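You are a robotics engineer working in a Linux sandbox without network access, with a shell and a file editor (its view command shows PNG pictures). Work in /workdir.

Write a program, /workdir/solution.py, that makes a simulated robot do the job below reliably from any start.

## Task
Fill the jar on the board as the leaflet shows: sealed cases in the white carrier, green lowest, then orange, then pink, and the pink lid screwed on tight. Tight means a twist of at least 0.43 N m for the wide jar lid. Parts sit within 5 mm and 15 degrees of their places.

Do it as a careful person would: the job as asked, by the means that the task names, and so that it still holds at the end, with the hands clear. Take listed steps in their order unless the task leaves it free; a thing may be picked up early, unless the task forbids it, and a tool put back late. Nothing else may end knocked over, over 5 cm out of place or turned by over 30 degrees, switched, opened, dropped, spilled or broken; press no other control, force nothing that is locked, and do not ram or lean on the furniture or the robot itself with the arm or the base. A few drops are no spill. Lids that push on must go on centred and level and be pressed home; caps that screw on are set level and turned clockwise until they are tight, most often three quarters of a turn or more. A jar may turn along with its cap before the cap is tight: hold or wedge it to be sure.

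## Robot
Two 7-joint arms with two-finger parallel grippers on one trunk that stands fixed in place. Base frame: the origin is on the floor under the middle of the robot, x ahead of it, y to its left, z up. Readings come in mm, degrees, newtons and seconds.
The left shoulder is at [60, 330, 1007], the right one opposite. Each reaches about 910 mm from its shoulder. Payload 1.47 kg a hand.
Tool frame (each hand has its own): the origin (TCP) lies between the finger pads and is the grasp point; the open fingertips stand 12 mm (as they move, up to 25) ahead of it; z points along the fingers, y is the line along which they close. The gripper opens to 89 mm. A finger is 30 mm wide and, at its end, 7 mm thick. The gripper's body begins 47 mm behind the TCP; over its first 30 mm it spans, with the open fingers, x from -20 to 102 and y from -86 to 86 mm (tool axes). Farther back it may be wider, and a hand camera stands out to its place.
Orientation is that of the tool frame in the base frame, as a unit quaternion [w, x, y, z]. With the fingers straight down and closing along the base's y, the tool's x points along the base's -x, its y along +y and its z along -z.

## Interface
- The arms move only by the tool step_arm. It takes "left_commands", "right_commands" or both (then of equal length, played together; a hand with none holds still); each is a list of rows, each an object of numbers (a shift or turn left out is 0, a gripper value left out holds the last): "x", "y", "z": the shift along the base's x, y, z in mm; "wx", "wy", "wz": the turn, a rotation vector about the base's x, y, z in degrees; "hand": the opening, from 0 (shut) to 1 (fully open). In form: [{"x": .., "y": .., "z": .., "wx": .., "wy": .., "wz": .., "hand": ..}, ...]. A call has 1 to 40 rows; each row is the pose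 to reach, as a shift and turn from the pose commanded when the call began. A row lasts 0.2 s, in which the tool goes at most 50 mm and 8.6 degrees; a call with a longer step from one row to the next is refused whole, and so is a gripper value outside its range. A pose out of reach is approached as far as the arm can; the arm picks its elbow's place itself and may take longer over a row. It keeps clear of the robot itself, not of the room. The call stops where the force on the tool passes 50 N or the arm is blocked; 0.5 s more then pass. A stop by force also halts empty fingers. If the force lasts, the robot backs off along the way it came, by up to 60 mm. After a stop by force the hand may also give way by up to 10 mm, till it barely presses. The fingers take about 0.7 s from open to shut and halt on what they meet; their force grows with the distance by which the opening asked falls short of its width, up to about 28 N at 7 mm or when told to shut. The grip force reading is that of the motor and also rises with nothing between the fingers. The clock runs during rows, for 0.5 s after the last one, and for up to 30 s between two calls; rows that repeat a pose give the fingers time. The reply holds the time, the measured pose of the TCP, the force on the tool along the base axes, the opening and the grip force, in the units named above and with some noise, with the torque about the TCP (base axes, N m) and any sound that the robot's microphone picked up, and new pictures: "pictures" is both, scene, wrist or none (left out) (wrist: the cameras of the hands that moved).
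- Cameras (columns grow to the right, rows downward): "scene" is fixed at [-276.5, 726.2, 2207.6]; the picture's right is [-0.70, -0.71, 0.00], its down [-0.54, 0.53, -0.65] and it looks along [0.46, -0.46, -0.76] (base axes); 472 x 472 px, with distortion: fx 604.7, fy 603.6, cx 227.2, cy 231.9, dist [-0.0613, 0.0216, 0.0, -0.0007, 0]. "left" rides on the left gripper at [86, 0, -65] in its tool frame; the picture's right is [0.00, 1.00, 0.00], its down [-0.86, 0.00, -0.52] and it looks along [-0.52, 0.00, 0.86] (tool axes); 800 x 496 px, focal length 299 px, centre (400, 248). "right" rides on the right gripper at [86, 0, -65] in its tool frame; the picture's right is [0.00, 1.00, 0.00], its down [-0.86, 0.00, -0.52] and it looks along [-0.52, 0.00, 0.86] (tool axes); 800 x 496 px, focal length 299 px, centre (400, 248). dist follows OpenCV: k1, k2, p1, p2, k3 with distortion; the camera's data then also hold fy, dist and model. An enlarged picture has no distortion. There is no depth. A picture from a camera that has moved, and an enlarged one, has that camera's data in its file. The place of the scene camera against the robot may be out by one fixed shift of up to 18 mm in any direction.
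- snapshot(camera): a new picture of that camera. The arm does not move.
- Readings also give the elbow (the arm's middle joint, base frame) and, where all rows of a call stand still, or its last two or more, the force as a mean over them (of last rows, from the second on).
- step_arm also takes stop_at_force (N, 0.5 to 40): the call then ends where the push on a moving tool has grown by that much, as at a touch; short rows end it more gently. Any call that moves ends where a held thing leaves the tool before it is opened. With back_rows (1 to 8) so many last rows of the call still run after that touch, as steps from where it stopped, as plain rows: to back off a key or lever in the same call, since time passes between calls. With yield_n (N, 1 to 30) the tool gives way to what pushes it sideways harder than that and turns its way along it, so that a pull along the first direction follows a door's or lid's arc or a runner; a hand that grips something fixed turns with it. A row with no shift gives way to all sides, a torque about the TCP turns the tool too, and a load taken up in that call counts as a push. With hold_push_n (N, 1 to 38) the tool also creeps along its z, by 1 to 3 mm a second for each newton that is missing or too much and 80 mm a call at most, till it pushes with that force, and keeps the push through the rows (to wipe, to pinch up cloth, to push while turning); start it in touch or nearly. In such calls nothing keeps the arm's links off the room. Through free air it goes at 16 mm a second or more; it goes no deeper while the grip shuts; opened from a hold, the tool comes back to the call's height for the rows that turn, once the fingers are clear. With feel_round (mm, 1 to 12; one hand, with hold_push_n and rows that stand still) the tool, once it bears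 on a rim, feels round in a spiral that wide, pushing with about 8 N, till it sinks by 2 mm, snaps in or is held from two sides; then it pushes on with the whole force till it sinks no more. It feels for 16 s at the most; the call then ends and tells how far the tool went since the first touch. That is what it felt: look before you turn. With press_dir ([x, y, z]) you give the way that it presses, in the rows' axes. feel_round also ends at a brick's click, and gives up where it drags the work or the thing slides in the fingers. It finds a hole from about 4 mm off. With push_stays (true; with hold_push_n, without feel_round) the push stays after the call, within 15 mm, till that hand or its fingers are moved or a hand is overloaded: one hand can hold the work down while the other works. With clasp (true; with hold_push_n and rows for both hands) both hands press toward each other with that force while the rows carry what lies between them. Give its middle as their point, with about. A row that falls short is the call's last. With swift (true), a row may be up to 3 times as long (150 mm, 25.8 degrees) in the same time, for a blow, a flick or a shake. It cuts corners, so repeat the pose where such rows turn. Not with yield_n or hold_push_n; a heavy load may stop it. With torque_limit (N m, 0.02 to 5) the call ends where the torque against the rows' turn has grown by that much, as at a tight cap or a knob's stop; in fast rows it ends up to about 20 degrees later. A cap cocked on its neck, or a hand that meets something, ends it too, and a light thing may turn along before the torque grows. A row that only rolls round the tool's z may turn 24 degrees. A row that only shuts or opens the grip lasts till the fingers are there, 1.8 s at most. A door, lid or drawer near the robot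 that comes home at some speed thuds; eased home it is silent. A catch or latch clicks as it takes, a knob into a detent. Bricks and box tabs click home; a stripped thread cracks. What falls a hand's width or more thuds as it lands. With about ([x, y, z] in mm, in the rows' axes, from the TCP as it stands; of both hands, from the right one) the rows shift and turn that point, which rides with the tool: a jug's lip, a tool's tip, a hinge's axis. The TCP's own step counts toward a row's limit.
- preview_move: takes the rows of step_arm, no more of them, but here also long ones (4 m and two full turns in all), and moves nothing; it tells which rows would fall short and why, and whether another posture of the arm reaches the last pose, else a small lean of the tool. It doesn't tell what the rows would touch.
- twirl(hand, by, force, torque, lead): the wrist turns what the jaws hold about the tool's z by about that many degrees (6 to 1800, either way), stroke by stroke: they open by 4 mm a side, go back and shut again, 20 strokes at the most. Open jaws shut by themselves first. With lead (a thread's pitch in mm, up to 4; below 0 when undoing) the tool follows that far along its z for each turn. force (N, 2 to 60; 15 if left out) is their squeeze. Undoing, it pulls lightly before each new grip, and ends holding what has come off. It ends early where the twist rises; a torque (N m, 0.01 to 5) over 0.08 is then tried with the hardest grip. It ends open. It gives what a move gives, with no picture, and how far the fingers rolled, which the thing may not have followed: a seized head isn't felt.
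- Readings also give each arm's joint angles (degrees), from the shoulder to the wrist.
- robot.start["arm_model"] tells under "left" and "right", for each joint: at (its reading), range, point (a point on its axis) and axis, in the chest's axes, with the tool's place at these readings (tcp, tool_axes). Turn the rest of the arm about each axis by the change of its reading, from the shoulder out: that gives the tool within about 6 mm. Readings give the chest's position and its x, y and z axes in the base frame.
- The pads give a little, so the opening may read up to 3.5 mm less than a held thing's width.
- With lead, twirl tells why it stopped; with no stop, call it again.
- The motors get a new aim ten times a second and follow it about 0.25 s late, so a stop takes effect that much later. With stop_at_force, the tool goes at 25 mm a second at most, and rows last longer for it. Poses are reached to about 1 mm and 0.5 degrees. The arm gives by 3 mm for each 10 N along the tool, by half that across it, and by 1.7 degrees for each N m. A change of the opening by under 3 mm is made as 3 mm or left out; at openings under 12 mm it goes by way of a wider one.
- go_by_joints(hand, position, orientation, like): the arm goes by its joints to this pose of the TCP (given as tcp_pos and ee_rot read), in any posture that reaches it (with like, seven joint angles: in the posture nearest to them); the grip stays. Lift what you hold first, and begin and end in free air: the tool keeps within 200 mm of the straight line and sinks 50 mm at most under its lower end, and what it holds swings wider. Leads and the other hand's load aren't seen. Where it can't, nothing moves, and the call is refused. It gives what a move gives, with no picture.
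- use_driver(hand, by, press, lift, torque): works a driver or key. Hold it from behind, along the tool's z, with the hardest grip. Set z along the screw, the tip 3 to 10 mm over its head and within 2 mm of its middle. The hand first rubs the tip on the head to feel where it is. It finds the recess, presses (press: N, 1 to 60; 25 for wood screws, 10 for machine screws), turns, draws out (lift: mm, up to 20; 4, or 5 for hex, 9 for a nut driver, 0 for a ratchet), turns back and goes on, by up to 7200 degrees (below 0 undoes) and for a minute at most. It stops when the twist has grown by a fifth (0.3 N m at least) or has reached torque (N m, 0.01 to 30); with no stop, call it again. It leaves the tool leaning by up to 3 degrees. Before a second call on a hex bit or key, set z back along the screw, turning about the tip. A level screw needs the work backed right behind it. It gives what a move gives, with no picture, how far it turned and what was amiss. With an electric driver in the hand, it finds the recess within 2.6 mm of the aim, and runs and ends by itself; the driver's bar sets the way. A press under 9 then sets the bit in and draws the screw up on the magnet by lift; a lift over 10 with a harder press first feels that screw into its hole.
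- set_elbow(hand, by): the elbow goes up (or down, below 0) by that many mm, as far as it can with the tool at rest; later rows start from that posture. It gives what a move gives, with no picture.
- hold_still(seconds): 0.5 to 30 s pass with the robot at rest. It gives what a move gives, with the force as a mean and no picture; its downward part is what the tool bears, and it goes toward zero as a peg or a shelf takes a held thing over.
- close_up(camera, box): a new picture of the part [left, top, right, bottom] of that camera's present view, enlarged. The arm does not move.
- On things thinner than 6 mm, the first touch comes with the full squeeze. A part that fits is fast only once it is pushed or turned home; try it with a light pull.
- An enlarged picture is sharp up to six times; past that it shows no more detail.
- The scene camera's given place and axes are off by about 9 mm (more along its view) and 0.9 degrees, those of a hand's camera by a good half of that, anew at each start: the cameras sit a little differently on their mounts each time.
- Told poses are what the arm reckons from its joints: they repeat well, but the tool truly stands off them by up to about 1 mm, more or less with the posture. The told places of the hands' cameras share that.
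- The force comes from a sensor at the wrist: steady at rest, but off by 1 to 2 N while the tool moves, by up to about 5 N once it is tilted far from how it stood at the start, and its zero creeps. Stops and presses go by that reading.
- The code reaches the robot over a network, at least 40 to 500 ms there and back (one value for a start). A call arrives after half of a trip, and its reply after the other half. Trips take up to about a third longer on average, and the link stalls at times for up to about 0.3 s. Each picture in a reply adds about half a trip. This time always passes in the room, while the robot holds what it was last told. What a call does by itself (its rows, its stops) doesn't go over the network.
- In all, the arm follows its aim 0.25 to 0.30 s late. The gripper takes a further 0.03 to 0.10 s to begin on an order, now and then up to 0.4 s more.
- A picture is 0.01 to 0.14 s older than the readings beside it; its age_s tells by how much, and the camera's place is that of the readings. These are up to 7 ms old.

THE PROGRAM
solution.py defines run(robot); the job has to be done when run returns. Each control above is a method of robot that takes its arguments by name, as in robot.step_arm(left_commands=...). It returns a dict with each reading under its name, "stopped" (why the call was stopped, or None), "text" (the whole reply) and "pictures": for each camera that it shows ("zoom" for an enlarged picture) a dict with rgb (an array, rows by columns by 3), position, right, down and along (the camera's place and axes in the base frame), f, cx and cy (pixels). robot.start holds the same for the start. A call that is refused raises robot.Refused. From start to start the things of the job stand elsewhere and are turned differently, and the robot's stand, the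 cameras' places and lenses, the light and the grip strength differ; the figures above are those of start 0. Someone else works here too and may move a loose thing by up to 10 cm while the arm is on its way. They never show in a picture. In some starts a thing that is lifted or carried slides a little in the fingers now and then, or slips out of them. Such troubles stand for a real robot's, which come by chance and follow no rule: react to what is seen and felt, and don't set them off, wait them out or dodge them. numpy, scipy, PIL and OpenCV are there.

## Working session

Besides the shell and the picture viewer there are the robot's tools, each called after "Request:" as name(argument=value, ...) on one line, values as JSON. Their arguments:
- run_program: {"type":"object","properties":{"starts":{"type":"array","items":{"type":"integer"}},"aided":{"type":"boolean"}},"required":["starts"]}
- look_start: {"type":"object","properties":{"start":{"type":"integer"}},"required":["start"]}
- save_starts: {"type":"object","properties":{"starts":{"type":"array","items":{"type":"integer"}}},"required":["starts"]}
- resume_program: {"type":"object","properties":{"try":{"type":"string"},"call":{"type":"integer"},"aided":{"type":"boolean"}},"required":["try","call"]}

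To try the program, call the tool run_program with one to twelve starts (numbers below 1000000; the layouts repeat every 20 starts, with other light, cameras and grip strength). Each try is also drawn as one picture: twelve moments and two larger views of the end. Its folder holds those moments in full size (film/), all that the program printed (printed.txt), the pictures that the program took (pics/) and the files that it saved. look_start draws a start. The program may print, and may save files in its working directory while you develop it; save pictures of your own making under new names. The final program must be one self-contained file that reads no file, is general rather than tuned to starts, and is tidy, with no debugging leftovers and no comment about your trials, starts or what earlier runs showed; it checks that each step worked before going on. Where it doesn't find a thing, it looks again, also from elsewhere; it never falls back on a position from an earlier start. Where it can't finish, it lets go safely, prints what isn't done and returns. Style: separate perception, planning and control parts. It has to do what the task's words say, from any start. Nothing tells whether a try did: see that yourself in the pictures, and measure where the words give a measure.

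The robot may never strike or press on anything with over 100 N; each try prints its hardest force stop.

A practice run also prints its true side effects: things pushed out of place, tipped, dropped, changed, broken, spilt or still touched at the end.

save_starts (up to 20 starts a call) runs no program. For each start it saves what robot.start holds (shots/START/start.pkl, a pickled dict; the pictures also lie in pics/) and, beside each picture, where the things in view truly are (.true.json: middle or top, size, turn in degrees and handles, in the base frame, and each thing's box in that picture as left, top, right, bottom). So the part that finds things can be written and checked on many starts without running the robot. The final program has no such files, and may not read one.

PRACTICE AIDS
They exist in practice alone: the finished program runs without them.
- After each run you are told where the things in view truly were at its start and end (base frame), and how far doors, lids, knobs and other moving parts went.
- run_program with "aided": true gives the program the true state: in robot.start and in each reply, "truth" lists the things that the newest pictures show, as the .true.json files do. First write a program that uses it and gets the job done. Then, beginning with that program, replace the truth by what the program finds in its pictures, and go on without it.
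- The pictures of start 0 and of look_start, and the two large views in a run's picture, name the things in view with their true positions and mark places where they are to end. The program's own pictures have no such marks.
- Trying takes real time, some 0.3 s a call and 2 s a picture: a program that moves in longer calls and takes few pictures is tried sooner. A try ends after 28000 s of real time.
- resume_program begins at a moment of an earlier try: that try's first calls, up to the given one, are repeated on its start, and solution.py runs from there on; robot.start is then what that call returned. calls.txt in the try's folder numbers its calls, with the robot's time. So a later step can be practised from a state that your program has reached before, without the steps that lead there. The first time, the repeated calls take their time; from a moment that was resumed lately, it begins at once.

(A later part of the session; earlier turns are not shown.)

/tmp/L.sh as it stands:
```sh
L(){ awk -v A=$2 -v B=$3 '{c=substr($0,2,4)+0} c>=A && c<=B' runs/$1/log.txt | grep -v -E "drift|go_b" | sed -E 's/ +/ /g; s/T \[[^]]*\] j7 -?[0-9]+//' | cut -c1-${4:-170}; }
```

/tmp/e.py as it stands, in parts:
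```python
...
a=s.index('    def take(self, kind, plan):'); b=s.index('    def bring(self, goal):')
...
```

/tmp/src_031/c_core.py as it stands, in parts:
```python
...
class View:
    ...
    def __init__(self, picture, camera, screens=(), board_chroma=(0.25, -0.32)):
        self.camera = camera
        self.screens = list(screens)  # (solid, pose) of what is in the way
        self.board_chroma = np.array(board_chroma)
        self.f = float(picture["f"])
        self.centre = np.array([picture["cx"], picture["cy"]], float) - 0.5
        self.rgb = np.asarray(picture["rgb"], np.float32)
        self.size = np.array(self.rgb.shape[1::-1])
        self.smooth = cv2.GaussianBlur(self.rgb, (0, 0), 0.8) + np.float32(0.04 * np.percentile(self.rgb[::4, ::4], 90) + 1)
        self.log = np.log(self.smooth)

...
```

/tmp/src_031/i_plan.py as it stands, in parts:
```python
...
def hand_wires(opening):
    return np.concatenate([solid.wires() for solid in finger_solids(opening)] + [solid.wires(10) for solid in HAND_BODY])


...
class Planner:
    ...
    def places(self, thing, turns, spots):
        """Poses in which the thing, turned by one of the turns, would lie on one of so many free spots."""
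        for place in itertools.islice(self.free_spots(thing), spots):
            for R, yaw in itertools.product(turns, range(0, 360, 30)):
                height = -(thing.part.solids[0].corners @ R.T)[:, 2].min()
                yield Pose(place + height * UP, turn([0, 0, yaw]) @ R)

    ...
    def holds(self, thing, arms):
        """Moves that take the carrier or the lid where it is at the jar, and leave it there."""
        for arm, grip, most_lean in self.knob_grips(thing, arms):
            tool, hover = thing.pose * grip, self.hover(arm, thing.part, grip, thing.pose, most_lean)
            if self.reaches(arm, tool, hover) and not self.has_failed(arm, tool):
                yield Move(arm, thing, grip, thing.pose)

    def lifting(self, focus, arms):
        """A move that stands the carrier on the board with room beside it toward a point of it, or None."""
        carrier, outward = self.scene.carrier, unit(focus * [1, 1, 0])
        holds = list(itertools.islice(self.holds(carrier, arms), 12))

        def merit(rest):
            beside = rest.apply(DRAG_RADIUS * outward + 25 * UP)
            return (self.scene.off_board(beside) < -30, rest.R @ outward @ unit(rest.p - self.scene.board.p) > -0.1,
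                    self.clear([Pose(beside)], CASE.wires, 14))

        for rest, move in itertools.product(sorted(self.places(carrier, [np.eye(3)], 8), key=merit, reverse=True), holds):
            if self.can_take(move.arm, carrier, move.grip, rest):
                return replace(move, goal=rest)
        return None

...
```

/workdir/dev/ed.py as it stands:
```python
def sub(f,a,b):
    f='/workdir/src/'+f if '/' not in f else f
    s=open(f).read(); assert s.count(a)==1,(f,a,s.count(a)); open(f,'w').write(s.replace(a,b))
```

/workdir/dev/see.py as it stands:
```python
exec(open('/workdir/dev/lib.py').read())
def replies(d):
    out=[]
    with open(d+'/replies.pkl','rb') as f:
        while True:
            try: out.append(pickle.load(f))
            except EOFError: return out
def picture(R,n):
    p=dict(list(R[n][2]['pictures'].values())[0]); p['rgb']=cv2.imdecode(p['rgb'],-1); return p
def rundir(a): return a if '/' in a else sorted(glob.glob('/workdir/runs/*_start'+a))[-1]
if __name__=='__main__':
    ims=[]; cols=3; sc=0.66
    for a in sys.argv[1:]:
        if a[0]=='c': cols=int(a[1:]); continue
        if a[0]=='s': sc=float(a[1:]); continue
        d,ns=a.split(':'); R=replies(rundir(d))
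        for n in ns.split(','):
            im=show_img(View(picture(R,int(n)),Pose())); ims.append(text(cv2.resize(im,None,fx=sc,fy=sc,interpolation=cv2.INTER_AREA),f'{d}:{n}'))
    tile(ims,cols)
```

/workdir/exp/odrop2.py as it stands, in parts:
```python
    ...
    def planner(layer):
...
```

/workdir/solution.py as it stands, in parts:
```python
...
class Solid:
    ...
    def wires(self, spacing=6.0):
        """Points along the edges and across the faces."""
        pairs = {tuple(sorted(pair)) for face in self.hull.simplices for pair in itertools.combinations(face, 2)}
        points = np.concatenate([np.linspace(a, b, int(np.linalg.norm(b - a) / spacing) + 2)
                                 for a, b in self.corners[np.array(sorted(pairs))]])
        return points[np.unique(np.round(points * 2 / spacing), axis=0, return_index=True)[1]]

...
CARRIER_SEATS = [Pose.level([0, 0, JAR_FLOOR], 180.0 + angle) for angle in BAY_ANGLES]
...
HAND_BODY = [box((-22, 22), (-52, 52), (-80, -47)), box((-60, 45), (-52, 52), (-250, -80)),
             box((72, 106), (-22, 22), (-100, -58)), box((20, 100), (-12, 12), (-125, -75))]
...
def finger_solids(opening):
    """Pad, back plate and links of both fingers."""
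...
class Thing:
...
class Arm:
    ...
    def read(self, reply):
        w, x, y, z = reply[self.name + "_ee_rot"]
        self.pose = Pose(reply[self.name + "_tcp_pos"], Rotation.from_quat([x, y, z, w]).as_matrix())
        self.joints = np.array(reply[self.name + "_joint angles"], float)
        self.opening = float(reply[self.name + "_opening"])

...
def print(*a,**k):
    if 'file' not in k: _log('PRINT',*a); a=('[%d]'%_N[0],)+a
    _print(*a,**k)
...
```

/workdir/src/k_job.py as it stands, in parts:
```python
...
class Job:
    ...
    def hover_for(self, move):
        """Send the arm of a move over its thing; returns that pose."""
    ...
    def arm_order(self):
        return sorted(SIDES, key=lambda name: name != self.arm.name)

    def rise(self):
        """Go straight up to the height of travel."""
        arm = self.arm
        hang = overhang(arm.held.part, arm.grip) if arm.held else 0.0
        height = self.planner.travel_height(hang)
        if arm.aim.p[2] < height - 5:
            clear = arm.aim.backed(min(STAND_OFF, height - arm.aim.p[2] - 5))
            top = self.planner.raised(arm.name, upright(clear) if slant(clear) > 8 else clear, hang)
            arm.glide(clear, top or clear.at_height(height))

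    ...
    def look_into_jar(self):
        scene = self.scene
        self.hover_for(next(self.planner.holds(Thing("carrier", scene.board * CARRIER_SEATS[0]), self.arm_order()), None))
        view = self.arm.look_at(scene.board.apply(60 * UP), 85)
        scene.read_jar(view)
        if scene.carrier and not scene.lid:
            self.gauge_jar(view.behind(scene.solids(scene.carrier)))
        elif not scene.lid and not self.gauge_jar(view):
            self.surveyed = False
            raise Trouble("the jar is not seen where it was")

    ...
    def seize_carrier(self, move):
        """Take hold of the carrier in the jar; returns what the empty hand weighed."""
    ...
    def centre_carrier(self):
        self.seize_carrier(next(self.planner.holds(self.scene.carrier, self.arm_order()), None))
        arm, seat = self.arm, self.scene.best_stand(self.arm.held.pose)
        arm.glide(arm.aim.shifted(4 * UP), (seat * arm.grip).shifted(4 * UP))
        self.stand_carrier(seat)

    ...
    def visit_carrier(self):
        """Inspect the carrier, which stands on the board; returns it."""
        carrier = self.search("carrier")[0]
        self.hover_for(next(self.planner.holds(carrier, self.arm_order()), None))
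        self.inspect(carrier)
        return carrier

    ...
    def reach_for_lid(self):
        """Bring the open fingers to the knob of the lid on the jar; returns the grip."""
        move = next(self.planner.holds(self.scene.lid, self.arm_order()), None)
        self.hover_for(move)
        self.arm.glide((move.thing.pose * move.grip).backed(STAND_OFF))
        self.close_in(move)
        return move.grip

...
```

```bash
cd /workdir; python3 - <<'E'
exec(open('/workdir/dev/ed.py').read())
sub('c_core.py','''        self.smooth = cv2.GaussianBlur(self.rgb, (0, 0), 0.8) + np.float32(0.04 * np.percentile(self.rgb[::4, ::4], 90) + 1)
''','''        floor = np.float32(0.04 * np.percentile(self.rgb[::4, ::4], 90) + 1)  # keeps grain in dark places small
        self.smooth = cv2.GaussianBlur(self.rgb, (0, 0), 0.8) + floor
''')
sub('i_plan.py','''    return np.concatenate([solid.wires() for solid in finger_solids(opening)] + [solid.wires(10) for solid in HAND_BODY])
''','''    fingers = [solid.wires() for solid in finger_solids(opening)]
    return np.concatenate(fingers + [solid.wires(10) for solid in HAND_BODY])
''')
sub('i_plan.py','''        for rest, move in itertools.product(sorted(self.places(carrier, [np.eye(3)], 8), key=merit, reverse=True), holds):
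''','''        rests = sorted(self.places(carrier, [np.eye(3)], 8), key=merit, reverse=True)
        for rest, move in itertools.product(rests, holds):
''')
sub('k_job.py','''        self.hover_for(next(self.planner.holds(Thing("carrier", scene.board * CARRIER_SEATS[0]), self.arm_order()), None))
''','''        self.hover_for(self.hold_of(Thing("carrier", scene.board * CARRIER_SEATS[0])))
''')
sub('k_job.py','''self.seize_carrier(next(self.planner.holds(self.scene.carrier, self.arm_order()), None))''','''self.seize_carrier(self.hold_of(self.scene.carrier))''')
sub('k_job.py','''self.hover_for(next(self.planner.holds(carrier, self.arm_order()), None))''','''self.hover_for(self.hold_of(carrier))''')
sub('k_job.py','''move = next(self.planner.holds(self.scene.lid, self.arm_order()), None)''','''move = self.hold_of(self.scene.lid)''')
sub('k_job.py','''    def rise(self):''','''    def hold_of(self, thing):
        """The best move that takes the carrier or the lid by its knob where it stands, or None."""
        return next(self.planner.holds(thing, self.arm_order()), None)

    def rise(self):''')
E
./build.sh final; awk 'length>120{print FILENAME": "FNR": "length}' solution.py; python3 - <<'E'
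import ast,re,collections
src=open('/workdir/solution.py').read(); t=ast.parse(src)
defs=set()
for n in ast.walk(t):
    if isinstance(n,(ast.FunctionDef,ast.ClassDef)): defs.add(n.name)
    if isinstance(n,ast.Name) and isinstance(n.ctx,ast.Store): defs.add(n.id)
    if isinstance(n,ast.Attribute) and isinstance(n.ctx,ast.Store): defs.add(n.attr)
    if isinstance(n,ast.alias): defs.add(n.asname or n.name)
    if isinstance(n,ast.arg): defs.add(n.arg)
used=collections.Counter()
for n in ast.walk(t):
    if isinstance(n,ast.Name) and isinstance(n.ctx,ast.Load): used[n.id]+=1
    if isinstance(n,ast.Attribute) and isinstance(n.ctx,ast.Load): used[n.attr]+=1
print('unused',sorted(d for d in defs if not used[d]))
for f in ast.walk(t):
    if isinstance(f,ast.FunctionDef):
        st={n.id for n in ast.walk(f) if isinstance(n,ast.Name) and isinstance(n.ctx,ast.Store)}|{a.arg for a in f.args.args}
        ld={n.id for n in ast.walk(f) if isinstance(n,ast.Name) and isinstance(n.ctx,ast.Load)}
        if st-ld-{'_','self'}: print(f.name,st-ld-{'_','self'})
import builtins
print('undefined',sorted({n.id for n in ast.walk(t) if isinstance(n,ast.Name) and isinstance(n.ctx,ast.Load)}-defs-set(dir(builtins))))
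E
./build.sh
```

```text
2314 lines
unused ['_', '__add__', '__getitem__', '__init__', '__len__', '__mul__', '__post_init__']
undefined ['refusal', 'trouble']
2481 lines
```

Request:
run_program(starts=[684,685,686,687,688,689,690,691,692,693,694,695])

```text
start 684: the program ran to its end; ended at 395 s after 206 calls; force stops 0; side effects: none; picture: runs/035_start684/film.png
truly, at the start (base frame, mm): case carrier middle [355.0, 10.0, 805.0], turned -60.0 degrees; sealed case middle [509.0, 283.0, 770.0], turned -47.0 degrees; sealed case middle [334.0, 245.0, 770.0], turned -110.0 degrees; sealed case middle [283.0, -188.0, 766.0], turned -34.0 degrees; sealed case middle [444.0, 238.0, 770.0], turned -63.0 degrees; sealed case middle [448.0, 155.0, 770.0], turned -158.0 degrees; sealed case middle [305.0, -265.0, 770.0], turned 141.0 degrees; sealed case middle [506.0, 182.0, 770.0], turned -96.0 degrees; sealed case middle [377.0, -243.0, 770.0], turned -113.0 degrees; sealed case middle [309.0, 188.0, 770.0], turned 94.0 degrees; wide jar lid middle [485.0, -175.0, 782.0], turned -90.0 degrees; wide jar middle [487.0, 10.0, 810.0], turned -90.0 degrees; jar board middle [427.0, 10.0, 759.0], turned -90.0 degrees; jar leaflet middle [670.0, -325.0, 883.0], turned -90.0 degrees; case lid middle [603.0, 342.0, 769.0], turned to -0.0 degrees (shut 0.0, open 170.0); jar lid middle [655.0, -48.0, 859.0], turned -160.0 degrees
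truly, at the end (base frame, mm): case carrier middle [487.0, 10.0, 809.0], turned 63.0 degrees; sealed case middle [500.0, 33.0, 778.0], turned 151.0 degrees; sealed case middle [503.0, -13.0, 778.0], turned 34.0 degrees; sealed case middle [460.0, 8.0, 778.0], turned -87.0 degrees; sealed case middle [498.0, 33.0, 796.0], turned 151.0 degrees; sealed case middle [503.0, -14.0, 796.0], turned 35.0 degrees; sealed case middle [460.0, 8.0, 796.0], turned -88.0 degrees; sealed case middle [460.0, 6.0, 813.0], turned -86.0 degrees; sealed case middle [500.0, 34.0, 813.0], turned 154.0 degrees; sealed case middle [503.0, -14.0, 813.0], turned 34.0 degrees; wide jar lid middle [487.0, 10.0, 867.0], turned 41.0 degrees
truly, parts that move: case lid turns from 0 (shut) to 170 (open) degrees: -0 at the start, -0 to -0 on the way, -0 at the end; case lid turns from 0 (shut) to 170 (open) degrees: -0 at the start, -0 to -0 on the way, -0 at the end; case lid turns from 0 (shut) to 170 (open) degrees: -0 at the start, -0 to -0 on the way, -0 at the end; case lid turns from 0 (shut) to 170 (open) degrees: -0 at the start, -0 to -0 on the way, -0 at the end
[206] Done: the jar is filled and its lid is tight.
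calls 206 robot s 394.9 real s 944

start 685: the program ran to its end; ended at 554 s after 291 calls; force stops 0; side effects: none; picture: runs/035_start685/film.png
truly, at the start (base frame, mm): case carrier middle [305.0, 60.0, 805.0], turned -60.0 degrees; sealed case middle [496.0, 310.0, 770.0], turned 92.0 degrees; sealed case middle [476.0, 174.0, 770.0], turned -82.0 degrees; sealed case middle [478.0, -43.0, 770.0], turned -89.0 degrees; sealed case middle [284.0, 215.0, 770.0], turned -141.0 degrees; sealed case middle [414.0, 215.0, 770.0], turned -5.0 degrees; sealed case middle [282.0, -201.0, 770.0], turned 58.0 degrees; sealed case middle [378.0, 339.0, 770.0], turned 78.0 degrees; sealed case middle [318.0, -100.0, 770.0], turned 66.0 degrees; sealed case middle [343.0, 192.0, 770.0], turned 0.0 degrees; wide jar lid middle [419.0, -226.0, 781.0], turned -116.0 degrees; jar leaflet middle [620.0, -275.0, 883.0], turned -90.0 degrees; jar lid middle [605.0, 2.0, 859.0], turned -160.0 degrees; wide jar middle [437.0, 60.0, 810.0], turned -90.0 degrees; jar board middle [377.0, 60.0, 759.0], turned -90.0 degrees; knobbed jar middle [605.0, 2.0, 800.0], turned -160.0 degrees
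truly, at the end (base frame, mm): case carrier middle [439.0, 60.0, 809.0], turned 62.0 degrees; sealed case middle [454.0, 36.0, 778.0], turned 33.0 degrees; sealed case middle [412.0, 61.0, 778.0], turned -90.0 degrees; sealed case middle [450.0, 37.0, 796.0], turned 32.0 degrees; wide jar lid middle [437.0, 60.0, 867.0], turned 13.0 degrees
truly, parts that move: case lid turns from 0 (shut) to 170 (open) degrees: -0 at the start, -0 to -0 on the way, -0 at the end; case lid turns from 0 (shut) to 170 (open) degrees: -0 at the start, -0 to -0 on the way, -0 at the end; case lid turns from 0 (shut) to 170 (open) degrees: -0 at the start, -0 to -0 on the way, -0 at the end; case lid turns from 0 (shut) to 170 (open) degrees: -0 at the start, -0 to -0 on the way, -0 at the end
[43] Trouble: the green case slipped out of the fingers.
[291] Done: the jar is filled and its lid is tight.
calls 291 robot s 553.9 real s 1203

start 686: the program ran to its end; ended at 482 s after 262 calls; force stops 0; side effects: none; picture: runs/035_start686/film.png
truly, at the start (base frame, mm): case carrier middle [355.0, 10.0, 805.0], turned -60.0 degrees; sealed case middle [499.0, 302.0, 765.0], turned -90.0 degrees; sealed case middle [523.0, 110.0, 770.0], turned 36.0 degrees; sealed case middle [304.0, -170.0, 770.0], turned 15.0 degrees; sealed case middle [295.0, -115.0, 770.0], turned -175.0 degrees; sealed case middle [315.0, 192.0, 770.0], turned 104.0 degrees; sealed case middle [361.0, -266.0, 770.0], turned -4.0 degrees; sealed case middle [551.0, 261.0, 770.0], turned 1.0 degrees; sealed case middle [352.0, -100.0, 770.0], turned -98.0 degrees; sealed case middle [466.0, 109.0, 770.0], turned 176.0 degrees; wide jar lid middle [476.0, -195.0, 782.0],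 turned 82.0 degrees; wide jar middle [487.0, 10.0, 810.0], turned -90.0 degrees; jar board middle [427.0, 10.0, 759.0], turned -90.0 degrees; jar lid middle [655.0, -48.0, 859.0], turned -160.0 degrees; knobbed jar middle [655.0, -48.0, 800.0], turned -160.0 degrees; jar leaflet middle [670.0, -325.0, 883.0], turned -90.0 degrees
truly, at the end (base frame, mm): case carrier middle [486.0, 9.0, 809.0], turned 59.0 degrees; sealed case middle [500.0, 33.0, 778.0], turned 149.0 degrees; sealed case middle [458.0, 11.0, 778.0], turned -93.0 degrees; sealed case middle [499.0, -15.0, 778.0], turned 33.0 degrees; sealed case middle [459.0, 10.0, 796.0], turned -87.0 degrees; sealed case middle [500.0, -12.0, 796.0], turned 29.0 degrees; sealed case middle [499.0, 34.0, 796.0], turned 144.0 degrees; sealed case middle [458.0, 10.0, 813.0], turned -93.0 degrees; sealed case middle [499.0, 34.0, 813.0], turned 150.0 degrees; sealed case middle [497.0, -15.0, 813.0], turned 30.0 degrees; wide jar lid middle [487.0, 10.0, 867.0], turned 154.0 degrees
truly, parts that move: case lid turns from 0 (shut) to 170 (open) degrees: -0 at the start, -0 to -0 on the way, -0 at the end; case lid turns from 0 (shut) to 170 (open) degrees: -0 at the start, -0 to -0 on the way, -0 at the end; case lid turns from 0 (shut) to 170 (open) degrees: -0 at the start, -0 to -0 on the way, -0 at the end; case lid turns from 0 (shut) to 170 (open) degrees: -0 at the start, -0 to -0 on the way, -0 at the end
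[262] Done: the jar is filled and its lid is tight.
calls 262 robot s 481.5 real s 1140

start 687: the program ran to its end; ended at 467 s after 254 calls; force stops 0; side effects: none; picture: runs/035_start687/film.png
truly, at the start (base frame, mm): case carrier middle [344.0, 89.0, 805.0], turned 83.0 degrees; sealed case middle [576.0, 218.0, 765.0], turned -165.0 degrees; sealed case middle [295.0, 248.0, 770.0], turned -175.0 degrees; sealed case middle [280.0, -133.0, 765.0], turned 176.0 degrees; sealed case middle [283.0, 187.0, 766.0], turned -118.0 degrees; sealed case middle [423.0, 207.0, 770.0], turned 65.0 degrees; sealed case middle [353.0, -206.0, 770.0], turned 9.0 degrees; sealed case middle [433.0, 337.0, 770.0], turned 27.0 degrees; sealed case middle [352.0, -50.0, 770.0], turned -98.0 degrees; sealed case middle [352.0, 295.0, 770.0], turned -113.0 degrees; wide jar lid middle [446.0, -174.0, 782.0], turned -1.0 degrees; wide jar middle [487.0, 60.0, 810.0], turned -90.0 degrees; jar board middle [427.0, 60.0, 759.0], turned -90.0 degrees; case lid middle [603.0, 392.0, 769.0], turned to -0.0 degrees (shut 0.0, open 170.0); jar lid middle [655.0, 2.0, 859.0], turned -160.0 degrees; spare case middle [603.0, 392.0, 759.0], turned -96.0 degrees
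truly, at the end (base frame, mm): case carrier middle [487.0, 59.0, 809.0], turned 58.0 degrees; sealed case middle [459.0, 61.0, 778.0], turned -91.0 degrees; wide jar lid middle [487.0, 60.0, 867.0], turned 96.0 degrees
truly, parts that move: case lid turns from 0 (shut) to 170 (open) degrees: -0 at the start, -0 to -0 on the way, -0 at the end; case lid turns from 0 (shut) to 170 (open) degrees: -0 at the start, -0 to -0 on the way, -0 at the end; case lid turns from 0 (shut) to 170 (open) degrees: -0 at the start, -0 to -0 on the way, -0 at the end; case lid turns from 0 (shut) to 170 (open) degrees: -0 at the start, -0 to -0 on the way, -0 at the end
[254] Done: the jar is filled and its lid is tight.
calls 254 robot s 467.2 real s 1089

start 688: the program ran to its end; ended at 409 s after 233 calls; force stops 0; side effects: none; picture: runs/035_start688/film.png
truly, at the start (base frame, mm): case carrier middle [266.0, -9.0, 805.0], turned -5.0 degrees; sealed case middle [355.0, 163.0, 770.0], turned 99.0 degrees; sealed case middle [268.0, -136.0, 770.0], turned 77.0 degrees; sealed case middle [330.0, 259.0, 770.0], turned 129.0 degrees; sealed case middle [430.0, 173.0, 770.0], turned -156.0 degrees; sealed case middle [302.0, -230.0, 770.0], turned -93.0 degrees; sealed case middle [457.0, 266.0, 770.0], turned -38.0 degrees; sealed case middle [247.0, -254.0, 770.0], turned 120.0 degrees; sealed case middle [524.0, 201.0, 766.0], turned -42.0 degrees; wide jar lid middle [420.0, -203.0, 782.0], turned -19.0 degrees; wide jar middle [437.0, 10.0, 810.0], turned -90.0 degrees; jar lid middle [605.0, -48.0, 859.0], turned -160.0 degrees; jar leaflet middle [620.0, -325.0, 883.0], turned -90.0 degrees; jar board middle [377.0, 10.0, 759.0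], turned -90.0 degrees; case lid middle [553.0, 342.0, 769.0], turned to -0.0 degrees (shut 0.0, open 170.0); spare case middle [553.0, 342.0, 759.0], turned -96.0 degrees
truly, at the end (base frame, mm): case carrier middle [437.0, 9.0, 809.0], turned -59.0 degrees; wide jar lid middle [437.0, 10.0, 867.0], turned 81.0 degrees
truly, parts that move: case lid turns from 0 (shut) to 170 (open) degrees: -0 at the start, -0 to -0 on the way, -0 at the end; case lid turns from 0 (shut) to 170 (open) degrees: -0 at the start, -0 to -0 on the way, -0 at the end; case lid turns from 0 (shut) to 170 (open) degrees: -0 at the start, -0 to -0 on the way, -0 at the end; case lid turns from 0 (shut) to 170 (open) degrees: -0 at the start, -0 to -0 on the way, -0 at the end
[233] Done: the jar is filled and its lid is tight.
calls 233 robot s 408.4 real s 1015

start 689: the program ran to its end; ended at 425 s after 236 calls; force stops 0; side effects: none; picture: runs/035_start689/film.png
truly, at the start (base frame, mm): case carrier middle [305.0, -40.0, 805.0], turned -60.0 degrees; sealed case middle [366.0, 157.0, 770.0], turned 3.0 degrees; sealed case middle [459.0, 130.0, 770.0], turned -163.0 degrees; sealed case middle [312.0, -183.0, 770.0], turned -91.0 degrees; sealed case middle [524.0, 69.0, 766.0], turned 118.0 degrees; sealed case middle [386.0, 68.0, 770.0], turned 165.0 degrees; sealed case middle [490.0, 194.0, 770.0], turned -10.0 degrees; sealed case middle [324.0, -311.0, 770.0], turned 17.0 degrees; sealed case middle [230.0, 209.0, 766.0], turned 46.0 degrees; wide jar lid middle [435.0, -225.0, 782.0], turned -90.0 degrees; wide jar middle [437.0, -40.0, 810.0], turned -90.0 degrees; jar leaflet middle [620.0, -375.0, 883.0], turned -90.0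 degrees; jar lid middle [605.0, -98.0, 859.0], turned -160.0 degrees; jar board middle [377.0, -40.0, 759.0], turned -90.0 degrees; case lid middle [553.0, 292.0, 769.0], turned to -0.0 degrees (shut 0.0, open 170.0); knobbed jar middle [605.0, -98.0, 800.0], turned -160.0 degrees
truly, at the end (base frame, mm): case carrier middle [436.0, -39.0, 809.0], turned 63.0 degrees; sealed case middle [408.0, -40.0, 778.0], turned -89.0 degrees; sealed case middle [448.0, -62.0, 778.0], turned 30.0 degrees; sealed case middle [448.0, -15.0, 778.0], turned 150.0 degrees; sealed case middle [447.0, -14.0, 796.0], turned 150.0 degrees; sealed case middle [450.0, -61.0, 796.0], turned 27.0 degrees; sealed case middle [407.0, -40.0, 796.0], turned -84.0 degrees; sealed case middle [449.0, -62.0, 813.0], turned 33.0 degrees; sealed case middle [448.0, -13.0, 813.0], turned 153.0 degrees; sealed case middle [407.0, -40.0, 813.0], turned -86.0 degrees; wide jar lid middle [437.0, -40.0, 867.0], turned 36.0 degrees
truly, parts that move: case lid turns from 0 (shut) to 170 (open) degrees: -0 at the start, -0 to -0 on the way, -0 at the end; case lid turns from 0 (shut) to 170 (open) degrees: -0 at the start, -0 to -0 on the way, -0 at the end; case lid turns from 0 (shut) to 170 (open) degrees: -0 at the start, -0 to -0 on the way, -0 at the end; case lid turns from 0 (shut) to 170 (open) degrees: -0 at the start, -0 to -0 on the way, -0 at the end
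[236] Done: the jar is filled and its lid is tight.
calls 236 robot s 425.2 real s 1037

start 690: the program ran to its end; ended at 793 s after 373 calls; force stops 0; side effects: none; picture: runs/035_start690/film.png
truly, at the start (base frame, mm): case carrier middle [344.0, -36.0, 805.0], turned -21.0 degrees; sealed case middle [419.0, 217.0, 770.0], turned -68.0 degrees; sealed case middle [403.0, 150.0, 770.0], turned -146.0 degrees; sealed case middle [310.0, -210.0, 770.0], turned -168.0 degrees; sealed case middle [299.0, 163.0, 770.0], turned 118.0 degrees; sealed case middle [549.0, 197.0, 770.0], turned 90.0 degrees; sealed case middle [319.0, -282.0, 765.0], turned -90.0 degrees; sealed case middle [500.0, 263.0, 770.0], turned -142.0 degrees; sealed case middle [284.0, -147.0, 767.0], turned -44.0 degrees; sealed case middle [556.0, 120.0, 770.0], turned -17.0 degrees; wide jar lid middle [459.0, -233.0, 782.0], turned -170.0 degrees; wide jar middle [487.0, 10.0, 810.0], turned -90.0 degrees; jar board middle [427.0, 10.0, 759.0], turned -90.0 degrees; jar leaflet middle [670.0, -325.0, 883.0], turned -90.0 degrees; jar lid middle [655.0, -48.0, 859.0], turned -160.0 degrees; knobbed jar middle [655.0, -48.0, 800.0], turned -160.0 degrees
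truly, at the end (base frame, mm): case carrier middle [487.0, 9.0, 809.0], turned 61.0 degrees; sealed case middle [502.0, -15.0, 778.0], turned 27.0 degrees; sealed case middle [461.0, 9.0, 778.0], turned -86.0 degrees; wide jar lid middle [487.0, 10.0, 867.0], turned -73.0 degrees
truly, parts that move: case lid turns from 0 (shut) to 170 (open) degrees: -0 at the start, -0 to -0 on the way, -0 at the end; case lid turns from 0 (shut) to 170 (open) degrees: -0 at the start, -0 to -0 on the way, -0 at the end; case lid turns from 0 (shut) to 170 (open) degrees: -0 at the start, -0 to -0 on the way, -0 at the end
[93] Trouble: the orange case slipped out of the fingers.
[119] Trouble: the orange case slipped out of the fingers.
[271] Trouble: the orange case slipped out of the fingers.
[373] Done: the jar is filled and its lid is tight.
calls 373 robot s 793.3 real s 1767

start 691: the program ran to its end; ended at 957 s after 431 calls; force stops 0; side effects: none; picture: runs/035_start691/film.png
truly, at the start (base frame, mm): case carrier middle [556.0, -18.0, 805.0], turned 176.0 degrees; sealed case middle [704.0, 228.0, 770.0], turned 156.0 degrees; sealed case middle [609.0, 230.0, 770.0], turned -113.0 degrees; sealed case middle [512.0, -241.0, 770.0], turned -80.0 degrees; sealed case middle [591.0, 80.0, 770.0], turned 96.0 degrees; sealed case middle [648.0, 102.0, 770.0], turned -104.0 degrees; sealed case middle [493.0, -159.0, 770.0], turned -164.0 degrees; sealed case middle [482.0, 111.0, 766.0], turned 90.0 degrees; sealed case middle [737.0, 66.0, 770.0], turned -82.0 degrees; sealed case middle [713.0, 145.0, 770.0], turned -165.0 degrees; wide jar lid middle [676.0, -208.0, 782.0], turned -63.0 degrees; jar board middle [627.0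, -40.0, 759.0], turned -90.0 degrees
truly, at the end (base frame, mm): case carrier middle [685.0, -38.0, 809.0], turned 179.0 degrees; sealed case middle [659.0, -38.0, 778.0], turned -93.0 degrees; sealed case middle [700.0, -16.0, 778.0], turned 148.0 degrees; sealed case middle [697.0, -63.0, 778.0], turned 38.0 degrees; sealed case middle [657.0, -38.0, 796.0], turned -88.0 degrees; sealed case middle [700.0, -17.0, 796.0], turned 151.0 degrees; sealed case middle [697.0, -63.0, 796.0], turned 30.0 degrees; sealed case middle [656.0, -38.0, 813.0], turned -91.0 degrees; sealed case middle [698.0, -14.0, 813.0], turned 150.0 degrees; sealed case middle [697.0, -62.0, 813.0], turned 31.0 degrees; wide jar lid middle [687.0, -40.0, 867.0], turned 63.0 degrees
truly, parts that move: case lid turns from 0 (shut) to 170 (open) degrees: -0 at the start, -0 to -0 on the way, -0 at the end; case lid turns from 0 (shut) to 170 (open) degrees: -0 at the start, -0 to -0 on the way, -0 at the end; case lid turns from 0 (shut) to 170 (open) degrees: -0 at the start, -0 to -0 on the way, -0 at the end; case lid turns from 0 (shut) to 170 (open) degrees: -0 at the start, -0 to -0 on the way, -0 at the end
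[23] Trouble: the carrier has shifted in the fingers.
[273] Trouble: the pink case is no longer where it was seen.
[333] Trouble: the pink case slipped out of the fingers.
[431] Done: the jar is filled and its lid is tight.
calls 431 robot s 957.2 real s 2043

start 692: the program ran to its end; ended at 530 s after 247 calls; force stops 0; side effects: none; picture: runs/035_start692/film.png
truly, at the start (base frame, mm): case carrier middle [355.0, 10.0, 805.0], turned -60.0 degrees; sealed case middle [544.0, 156.0, 770.0], turned -139.0 degrees; sealed case middle [354.0, 121.0, 770.0], turned -118.0 degrees; sealed case middle [449.0, -278.0, 767.0], turned -106.0 degrees; sealed case middle [458.0, 181.0, 770.0], turned -156.0 degrees; sealed case middle [427.0, 270.0, 770.0], turned 140.0 degrees; sealed case middle [282.0, -129.0, 766.0], turned 147.0 degrees; sealed case middle [314.0, 255.0, 770.0], turned 53.0 degrees; sealed case middle [419.0, 123.0, 770.0], turned 79.0 degrees; sealed case middle [558.0, 220.0, 770.0], turned -25.0 degrees; wide jar lid middle [485.0, -175.0, 782.0], turned -90.0 degrees; wide jar middle [487.0, 10.0, 810.0], turned -90.0 degrees; jar board middle [427.0, 10.0, 759.0], turned -90.0 degrees; jar lid middle [655.0, -48.0, 859.0], turned -160.0 degrees; case lid middle [603.0, 342.0, 769.0], turned to -0.0 degrees (shut 0.0, open 170.0); spare case middle [603.0, 342.0, 759.0], turned -96.0 degrees
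truly, at the end (base frame, mm): case carrier middle [488.0, 10.0, 809.0], turned 62.0 degrees; sealed case middle [504.0, -14.0, 778.0], turned 34.0 degrees; sealed case middle [501.0, 35.0, 778.0], turned 151.0 degrees; sealed case middle [462.0, 11.0, 778.0], turned -87.0 degrees; sealed case middle [504.0, -11.0, 796.0], turned 34.0 degrees; sealed case middle [502.0, 35.0, 796.0], turned 153.0 degrees; sealed case middle [462.0, 9.0, 796.0], turned -89.0 degrees; sealed case middle [460.0, 9.0, 813.0], turned -89.0 degrees; sealed case middle [504.0, -12.0, 813.0], turned 34.0 degrees; sealed case middle [501.0, 34.0, 813.0], turned 153.0 degrees; wide jar lid middle [487.0, 10.0, 867.0], turned 39.0 degrees
truly, parts that move: case lid turns from 0 (shut) to 170 (open) degrees: -0 at the start, -0 to -0 on the way, -0 at the end; case lid turns from 0 (shut) to 170 (open) degrees: -0 at the start, -0 to -0 on the way, -0 at the end; case lid turns from 0 (shut) to 170 (open) degrees: -0 at the start, -0 to -0 on the way, -0 at the end; case lid turns from 0 (shut) to 170 (open) degrees: -0 at the start, -0 to -0 on the way, -0 at the end
[86] Trouble: the orange case is no longer where it was seen.
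[178] Trouble: the pink case slipped out of the fingers.
[247] Done: the jar is filled and its lid is tight.
calls 247 robot s 530.1 real s 1191

start 693: the program ran to its end; ended at 543 s after 278 calls; force stops 0; side effects: none; picture: runs/035_start693/film.png
truly, at the start (base frame, mm): case carrier middle [405.0, -40.0, 805.0], turned -60.0 degrees; sealed case middle [474.0, 94.0, 770.0], turned -28.0 degrees; sealed case middle [507.0, 239.0, 770.0], turned 164.0 degrees; sealed case middle [419.0, -294.0, 770.0], turned 132.0 degrees; sealed case middle [331.0, 122.0, 766.0], turned 55.0 degrees; sealed case middle [558.0, 169.0, 770.0], turned -53.0 degrees; sealed case middle [428.0, -150.0, 770.0], turned 32.0 degrees; sealed case middle [487.0, 161.0, 770.0], turned -52.0 degrees; sealed case middle [365.0, -158.0, 770.0], turned 155.0 degrees; sealed case middle [351.0, 251.0, 765.0], turned 180.0 degrees; wide jar lid middle [531.0, -263.0, 782.0], turned -2.0 degrees; wide jar middle [537.0, -40.0, 810.0], turned -90.0 degrees; jar board middle [477.0, -40.0, 759.0], turned -90.0 degrees; jar lid middle [705.0, -98.0, 859.0], turned -160.0 degrees; case lid middle [653.0, 292.0, 769.0], turned to -0.0 degrees (shut 0.0, open 170.0)
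truly, at the end (base frame, mm): case carrier middle [538.0, -39.0, 809.0], turned 179.0 degrees; sealed case middle [510.0, -38.0, 778.0], turned -94.0 degrees; sealed case middle [550.0, -64.0, 778.0], turned 28.0 degrees; sealed case middle [551.0, -16.0, 778.0], turned 148.0 degrees; sealed case middle [553.0, -16.0, 796.0], turned 149.0 degrees; sealed case middle [551.0, -16.0, 813.0], turned 150.0 degrees; sealed case middle [551.0, -64.0, 813.0], turned 30.0 degrees; wide jar lid middle [537.0, -40.0, 867.0], turned 126.0 degrees
truly, parts that move: case lid turns from 0 (shut) to 170 (open) degrees: -0 at the start, -0 to -0 on the way, -0 at the end; case lid turns from 0 (shut) to 170 (open) degrees: -0 at the start, -0 to -0 on the way, -0 at the end; case lid turns from 0 (shut) to 170 (open) degrees: -0 at the start, -0 to -0 on the way, -0 at the end; case lid turns from 0 (shut) to 170 (open) degrees: -0 at the start, -0 to -0 on the way, -0 at the end
[278] Done: the jar is filled and its lid is tight.
calls 278 robot s 543.2 real s 1221

start 694: the program ran to its end; ended at 439 s after 237 calls; force stops 0; side effects: none; picture: runs/035_start694/film.png
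truly, at the start (base frame, mm): case carrier middle [305.0, 60.0, 805.0], turned -60.0 degrees; sealed case middle [359.0, 245.0, 770.0], turned -53.0 degrees; sealed case middle [233.0, 313.0, 767.0], turned -37.0 degrees; sealed case middle [244.0, -159.0, 770.0], turned -103.0 degrees; sealed case middle [267.0, 239.0, 770.0], turned -120.0 degrees; sealed case middle [462.0, 194.0, 770.0], turned 177.0 degrees; sealed case middle [349.0, -233.0, 765.0], turned 63.0 degrees; sealed case middle [331.0, 332.0, 770.0], turned 22.0 degrees; sealed case middle [302.0, -50.0, 770.0], turned -98.0 degrees; sealed case middle [524.0, 260.0, 766.0], turned -24.0 degrees; wide jar lid middle [435.0, -125.0, 782.0], turned -90.0 degrees; jar lid middle [605.0, 2.0, 859.0], turned -160.0 degrees; wide jar middle [437.0, 60.0, 810.0], turned -90.0 degrees; jar board middle [377.0, 60.0, 759.0], turned -90.0 degrees; case lid middle [553.0, 392.0, 769.0], turned to -0.0 degrees (shut 0.0, open 170.0); jar leaflet middle [620.0, -275.0, 883.0], turned -90.0 degrees
truly, at the end (base frame, mm): case carrier middle [437.0, 60.0, 809.0], turned -59.0 degrees; sealed case middle [406.0, 59.0, 778.0], turned -85.0 degrees; sealed case middle [450.0, 84.0, 778.0], turned 149.0 degrees; sealed case middle [451.0, 36.0, 778.0], turned 32.0 degrees; sealed case middle [451.0, 38.0, 796.0], turned 34.0 degrees; sealed case middle [411.0, 57.0, 796.0], turned -89.0 degrees; sealed case middle [451.0, 85.0, 796.0], turned 151.0 degrees; sealed case middle [450.0, 36.0, 813.0], turned 31.0 degrees; sealed case middle [409.0, 59.0, 813.0], turned -88.0 degrees; sealed case middle [450.0, 83.0, 813.0], turned 151.0 degrees; wide jar lid middle [437.0, 60.0, 867.0], turned -21.0 degrees
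truly, parts that move: case lid turns from 0 (shut) to 170 (open) degrees: -0 at the start, -0 to -0 on the way, -0 at the end; case lid turns from 0 (shut) to 170 (open) degrees: -0 at the start, -0 to -0 on the way, -0 at the end; case lid turns from 0 (shut) to 170 (open) degrees: -0 at the start, -0 to -0 on the way, -0 at the end; case lid turns from 0 (shut) to 170 (open) degrees: -0 at the start, -0 to -0 on the way, -0 at the end
[237] Done: the jar is filled and its lid is tight.
calls 237 robot s 438.6 real s 1017

start 695: the program ran to its end; ended at 572 s after 272 calls; force stops 0; side effects: none; picture: runs/035_start695/film.png
truly, at the start (base frame, mm): case carrier middle [505.0, 10.0, 805.0], turned -60.0 degrees; sealed case middle [657.0, 286.0, 770.0], turned -116.0 degrees; sealed case middle [461.0, 187.0, 770.0], turned -95.0 degrees; sealed case middle [530.0, -122.0, 770.0], turned -144.0 degrees; sealed case middle [708.0, 220.0, 770.0], turned 144.0 degrees; sealed case middle [594.0, -105.0, 770.0], turned 132.0 degrees; sealed case middle [431.0, -230.0, 766.0], turned -113.0 degrees; sealed case middle [724.0, 135.0, 765.0], turned 13.0 degrees; sealed case middle [691.0, -129.0, 770.0], turned -98.0 degrees; sealed case middle [572.0, 190.0, 770.0], turned -175.0 degrees; wide jar lid middle [625.0, -261.0, 782.0], turned -118.0 degrees; jar board middle [577.0, 10.0, 759.0], turned -90.0 degrees; wide jar middle [637.0, 10.0, 810.0], turned -90.0 degrees; jar lid middle [805.0, -48.0, 859.0], turned -160.0 degrees
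truly, at the end (base frame, mm): case carrier middle [638.0, 10.0, 809.0], turned -59.0 degrees; sealed case middle [653.0, 34.0, 778.0], turned 153.0 degrees; sealed case middle [650.0, -14.0, 778.0], turned 30.0 degrees; sealed case middle [611.0, 12.0, 778.0], turned -90.0 degrees; sealed case middle [611.0, 8.0, 796.0], turned -91.0 degrees; sealed case middle [650.0, 34.0, 796.0], turned 152.0 degrees; sealed case middle [653.0, -12.0, 796.0], turned 36.0 degrees; sealed case middle [651.0, 35.0, 813.0], turned 152.0 degrees; sealed case middle [654.0, -14.0, 813.0], turned 28.0 degrees; sealed case middle [612.0, 8.0, 813.0], turned -85.0 degrees; wide jar lid middle [638.0, 10.0, 867.0], turned -23.0 degrees
truly, parts that move: case lid turns from 0 (shut) to 170 (open) degrees: -0 at the start, -0 to -0 on the way, -0 at the end; case lid turns from 0 (shut) to 170 (open) degrees: -0 at the start, -0 to -0 on the way, -0 at the end; case lid turns from 0 (shut) to 170 (open) degrees: -0 at the start, -0 to -0 on the way, -0 at the end; case lid turns from 0 (shut) to 170 (open) degrees: -0 at the start, -0 to -0 on the way, -0 at the end; case lid turns from 0 (shut) to 170 (open) degrees: -0 at the start, -0 to -0 on the way, -0 at the end
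[272] Done: the jar is filled and its lid is tight.
calls 272 robot s 572.2 real s 1227
```

```bash
cd /workdir; cp -r src /tmp/src_035; . /tmp/L.sh; L 035_start691 17 45 170; grep -E "=====|PRINT" runs/035_start691/log.txt | awk '{printf "%s%s %s; ", $1,$2,$4=="====="?$5:$4}'; python3 dev/see.py 691:23 c1 s1
```

```text
[ 17 50.5] fit ['carrier'] sup 0.72 [556.3 -18. 761.1] yaw 175.8 tilt 0.1 moved [ 0.2 -0.2 -0.5 0.1 -0. -0.6]
[ 18 52.4] r step [556.1 -17.4 876.1] err [-0.2 0.6 0. -0. 0.1 -0.1] open 33.5 F [-0.2, 0.6, -0.2]  
[ 19 54.1] r step touch [556.3 -17.9 857.9] err [-0. 0.1 -0.2 -0. 0.1 -0.1] open 33.5 F [0.3, 0.2, -0.1]  
[ 20 55.6] r step [556.1 -18.1 857.8] err [-0.2 -0.1 -0.3 -0. 0.1 -0.1] open 15.6 F [0.0, 0.2, 0.0]  
[ 21 57.7] r step [556. -17.8 974.2] err [-0.1 -0.1 -0.4 0.1 0. -0.2] open 15.6 F [0.4, 0.4, -0.6]  
[ 23 61.1] find_held sup 0.29 [-0.9 -0.9 97.3] yaw -88.2 tilt 179.0
[ 23 61.1] PRINT Trouble: the carrier has shifted in the fingers.
[ 23 61.1] ===== recover
[ 25 66.6] r step [554.1 -40. 888.9] err [ 0.3 0.3 0.3 0. -0.2 0.1] open 15.6 F [0.3, 0.4, -0.2]  
[ 26 66.6] find_held sup 0.29 [ 0.5 -0.6 96.6] yaw 27.0 tilt 179.1
[ 27 69.5] r step touch [554.1 -40.4 866.8] err [ 0.3 -0.1 0.2 0. -0.2 0.1] open 15.6 F [-0.1, 0.1, -0.4]  
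[ 28 70.8] r step touch [553.9 -40.3 857.6] err [ 0.1 0. 0.5 0. -0.2 0.1] open 15.6 F [0.1, 0.3, 0.4]  
[ 29 72.2] r step [554. -40.4 856.4] err [ 0.2 -0.1 -0.7 0. -0.2 0.1] open 34.1 F [0.3, 0.4, 0.0]  
[ 30 74.4] r step [553.8 -40.4 974.1] err [-0. -0.1 -0.5 0. -0.2 0.1] open 34.1 F [0.0, 0.3, -0.3]  
[ 32 78.5] find_carrier_in_jar sup 0.22 [-4.2 2.3 4. ] yaw -1.1 tilt 0.0
[ 32 78.5] fit_jar sup 0.61 [686.7 -39.8 760.4] yaw -0.1 tilt 0.0
[ 32 78.5] ===== place_carrier
[ 32 78.5] plan knob_move 6.2s ('right', 'carrier', '[554.3 -40.2 760.7] yaw 0.1 tilt 0.2', 'grip', 'w 16 slant 0 tip [ 0. 0. 72.]', 'bay', None, 'goal', '[686.7 -39.8 76
[ 34 86.6] spot carrier sup 0.71 [549.8 -39.8 760.4] yaw 0.3 tilt 0.0 rested [549.8 -39.8 760.4] 
[ 34 86.6] fit ['carrier'] sup 0.71 [549.8 -39.8 760.4] yaw 0.4 tilt 0.1 moved [-4.5 0.5 -0.2 -0. 0.3 0.3]
[ 34 86.6] spot lid sup 0.73 [ 675.6 -207.2 760.2] yaw -0.0 tilt 0.6 rested [ 675.5 -207.1 760.4] 
[ 34 86.6] spot orange sup 0.76 [649.5 104.8 767. ] yaw 165.5 tilt 0.5 rested [648.2 102.8 769.5] seal 0.38
[ 34 86.6] spot orange sup 0.78 [593.6 85.7 762.6] yaw 7.0 tilt 3.5 rested [591.7 80.8 769.5] seal 0.46
[ 34 86.6] spot pink sup 0.78 [481.5 116.1 760.6] yaw -1.1 tilt 29.1 rested [482. 112.6 764.8] seal 0.59
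[ 34 86.6] plan knob_move 4.0s ('right', 'carrier', '[549.8 -39.8 760.4] yaw 0.3 tilt 0.0', 'grip', 'w 16 slant 0 tip [ 0. 0. 72.]', 'bay', None, 'goal', '[686.7 -39.8 76
[ 35 95.9] r step [550.1 -39.8 887.3] err [ 0.3 -0. -0. -0. 0. -0.2] open 34.1 F [0.5, 0.3, 0.1]  
[ 36 95.9] fit ['carrier'] sup 0.74 [549.6 -40.1 761.4] yaw 0.2 tilt 0.0 moved [-0.2 -0.4 1. 0. 0. -0.1]
[ 37 97.8] r step [549.5 -40. 876.4] err [-0.1 0.1 0. -0. 0. -0.1] open 34.1 F [0.3, 0.0, -0.2]  
[ 38 99.5] r step touch [549.2 -40. 858.4] err [-0.4 0.1 0. -0.1 0.1 -0.1] open 34.1 F [0.1, 0.2, -0.1]  
[ 39 101.0] r step [549.3 -40. 858.7] err [-0.3 0.1 0.3 0. 0.2 -0.1] open 15.6 F [0.1, 0.2, 0.0]  
[ 40 103.1] r step [549.5 -40.3 973.7] err [-0.3 -0.5 0.4 -0.1 0.1 -0. ] open 15.6 F [0.2, 0.3, -0.2]  
[ 42 105.7] find_held sup 0.52 [ 0.9 -2.3 92.9] yaw 60.9 tilt 178.8
[ 42 105.7] fit_jar sup 0.45 [686.3 -39.7 760.3] yaw 0.1 tilt 0.0
[ 43 108.7] r step [682. -39.9 957.2] err [ 0.1 -0.2 1. 0.1 -0.1 0.3] open 15.6 F [0.1, 0.2, -0.6]  
[ 44 114.7] r step touch [685. -38.6 856.9] err [ 0.1 -0.3 1.2 0.3 -0. 0.2] open 15.6 F [0.4, 0.3, 2.6]  
[ 45 116.0] r step [685.1 -38.5 854.6] err [ 0.2 -0.2 -1.1 0.2 0.1 0.2] open 34.1 F [0.3, 0.1, -0.3]  
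[0 survey; [12 place_carrier; [23 PRINT; [23 recover; [32 place_carrier; [48 pack_case; [65 pack_case; [83 pack_case; [101227.6] pack_case; [118263.5] pack_case; [136299.5] pack_case; [153330.9] pack_case; [170360.9] pack_case; [187397.3] pack_case; [205426.5] lift_carrier; [223465.1] set_right; [235487.1] place_carrier; [250519.5] pack_case; [267554.9] pack_case; [273570.6] Trouble:; [273570.6] recover; [286607.7] pack_case; [303652.4] pack_case; [321686.3] pack_case; [333714.2] Trouble:; [333714.2] recover; [345746.4] pack_case; [369809.2] pack_case; [387840.2] centre_carrier; [399865.1] centre_carrier; [411886.8] close_jar; [430953.5] leave; [431957.2] Done:; 
```

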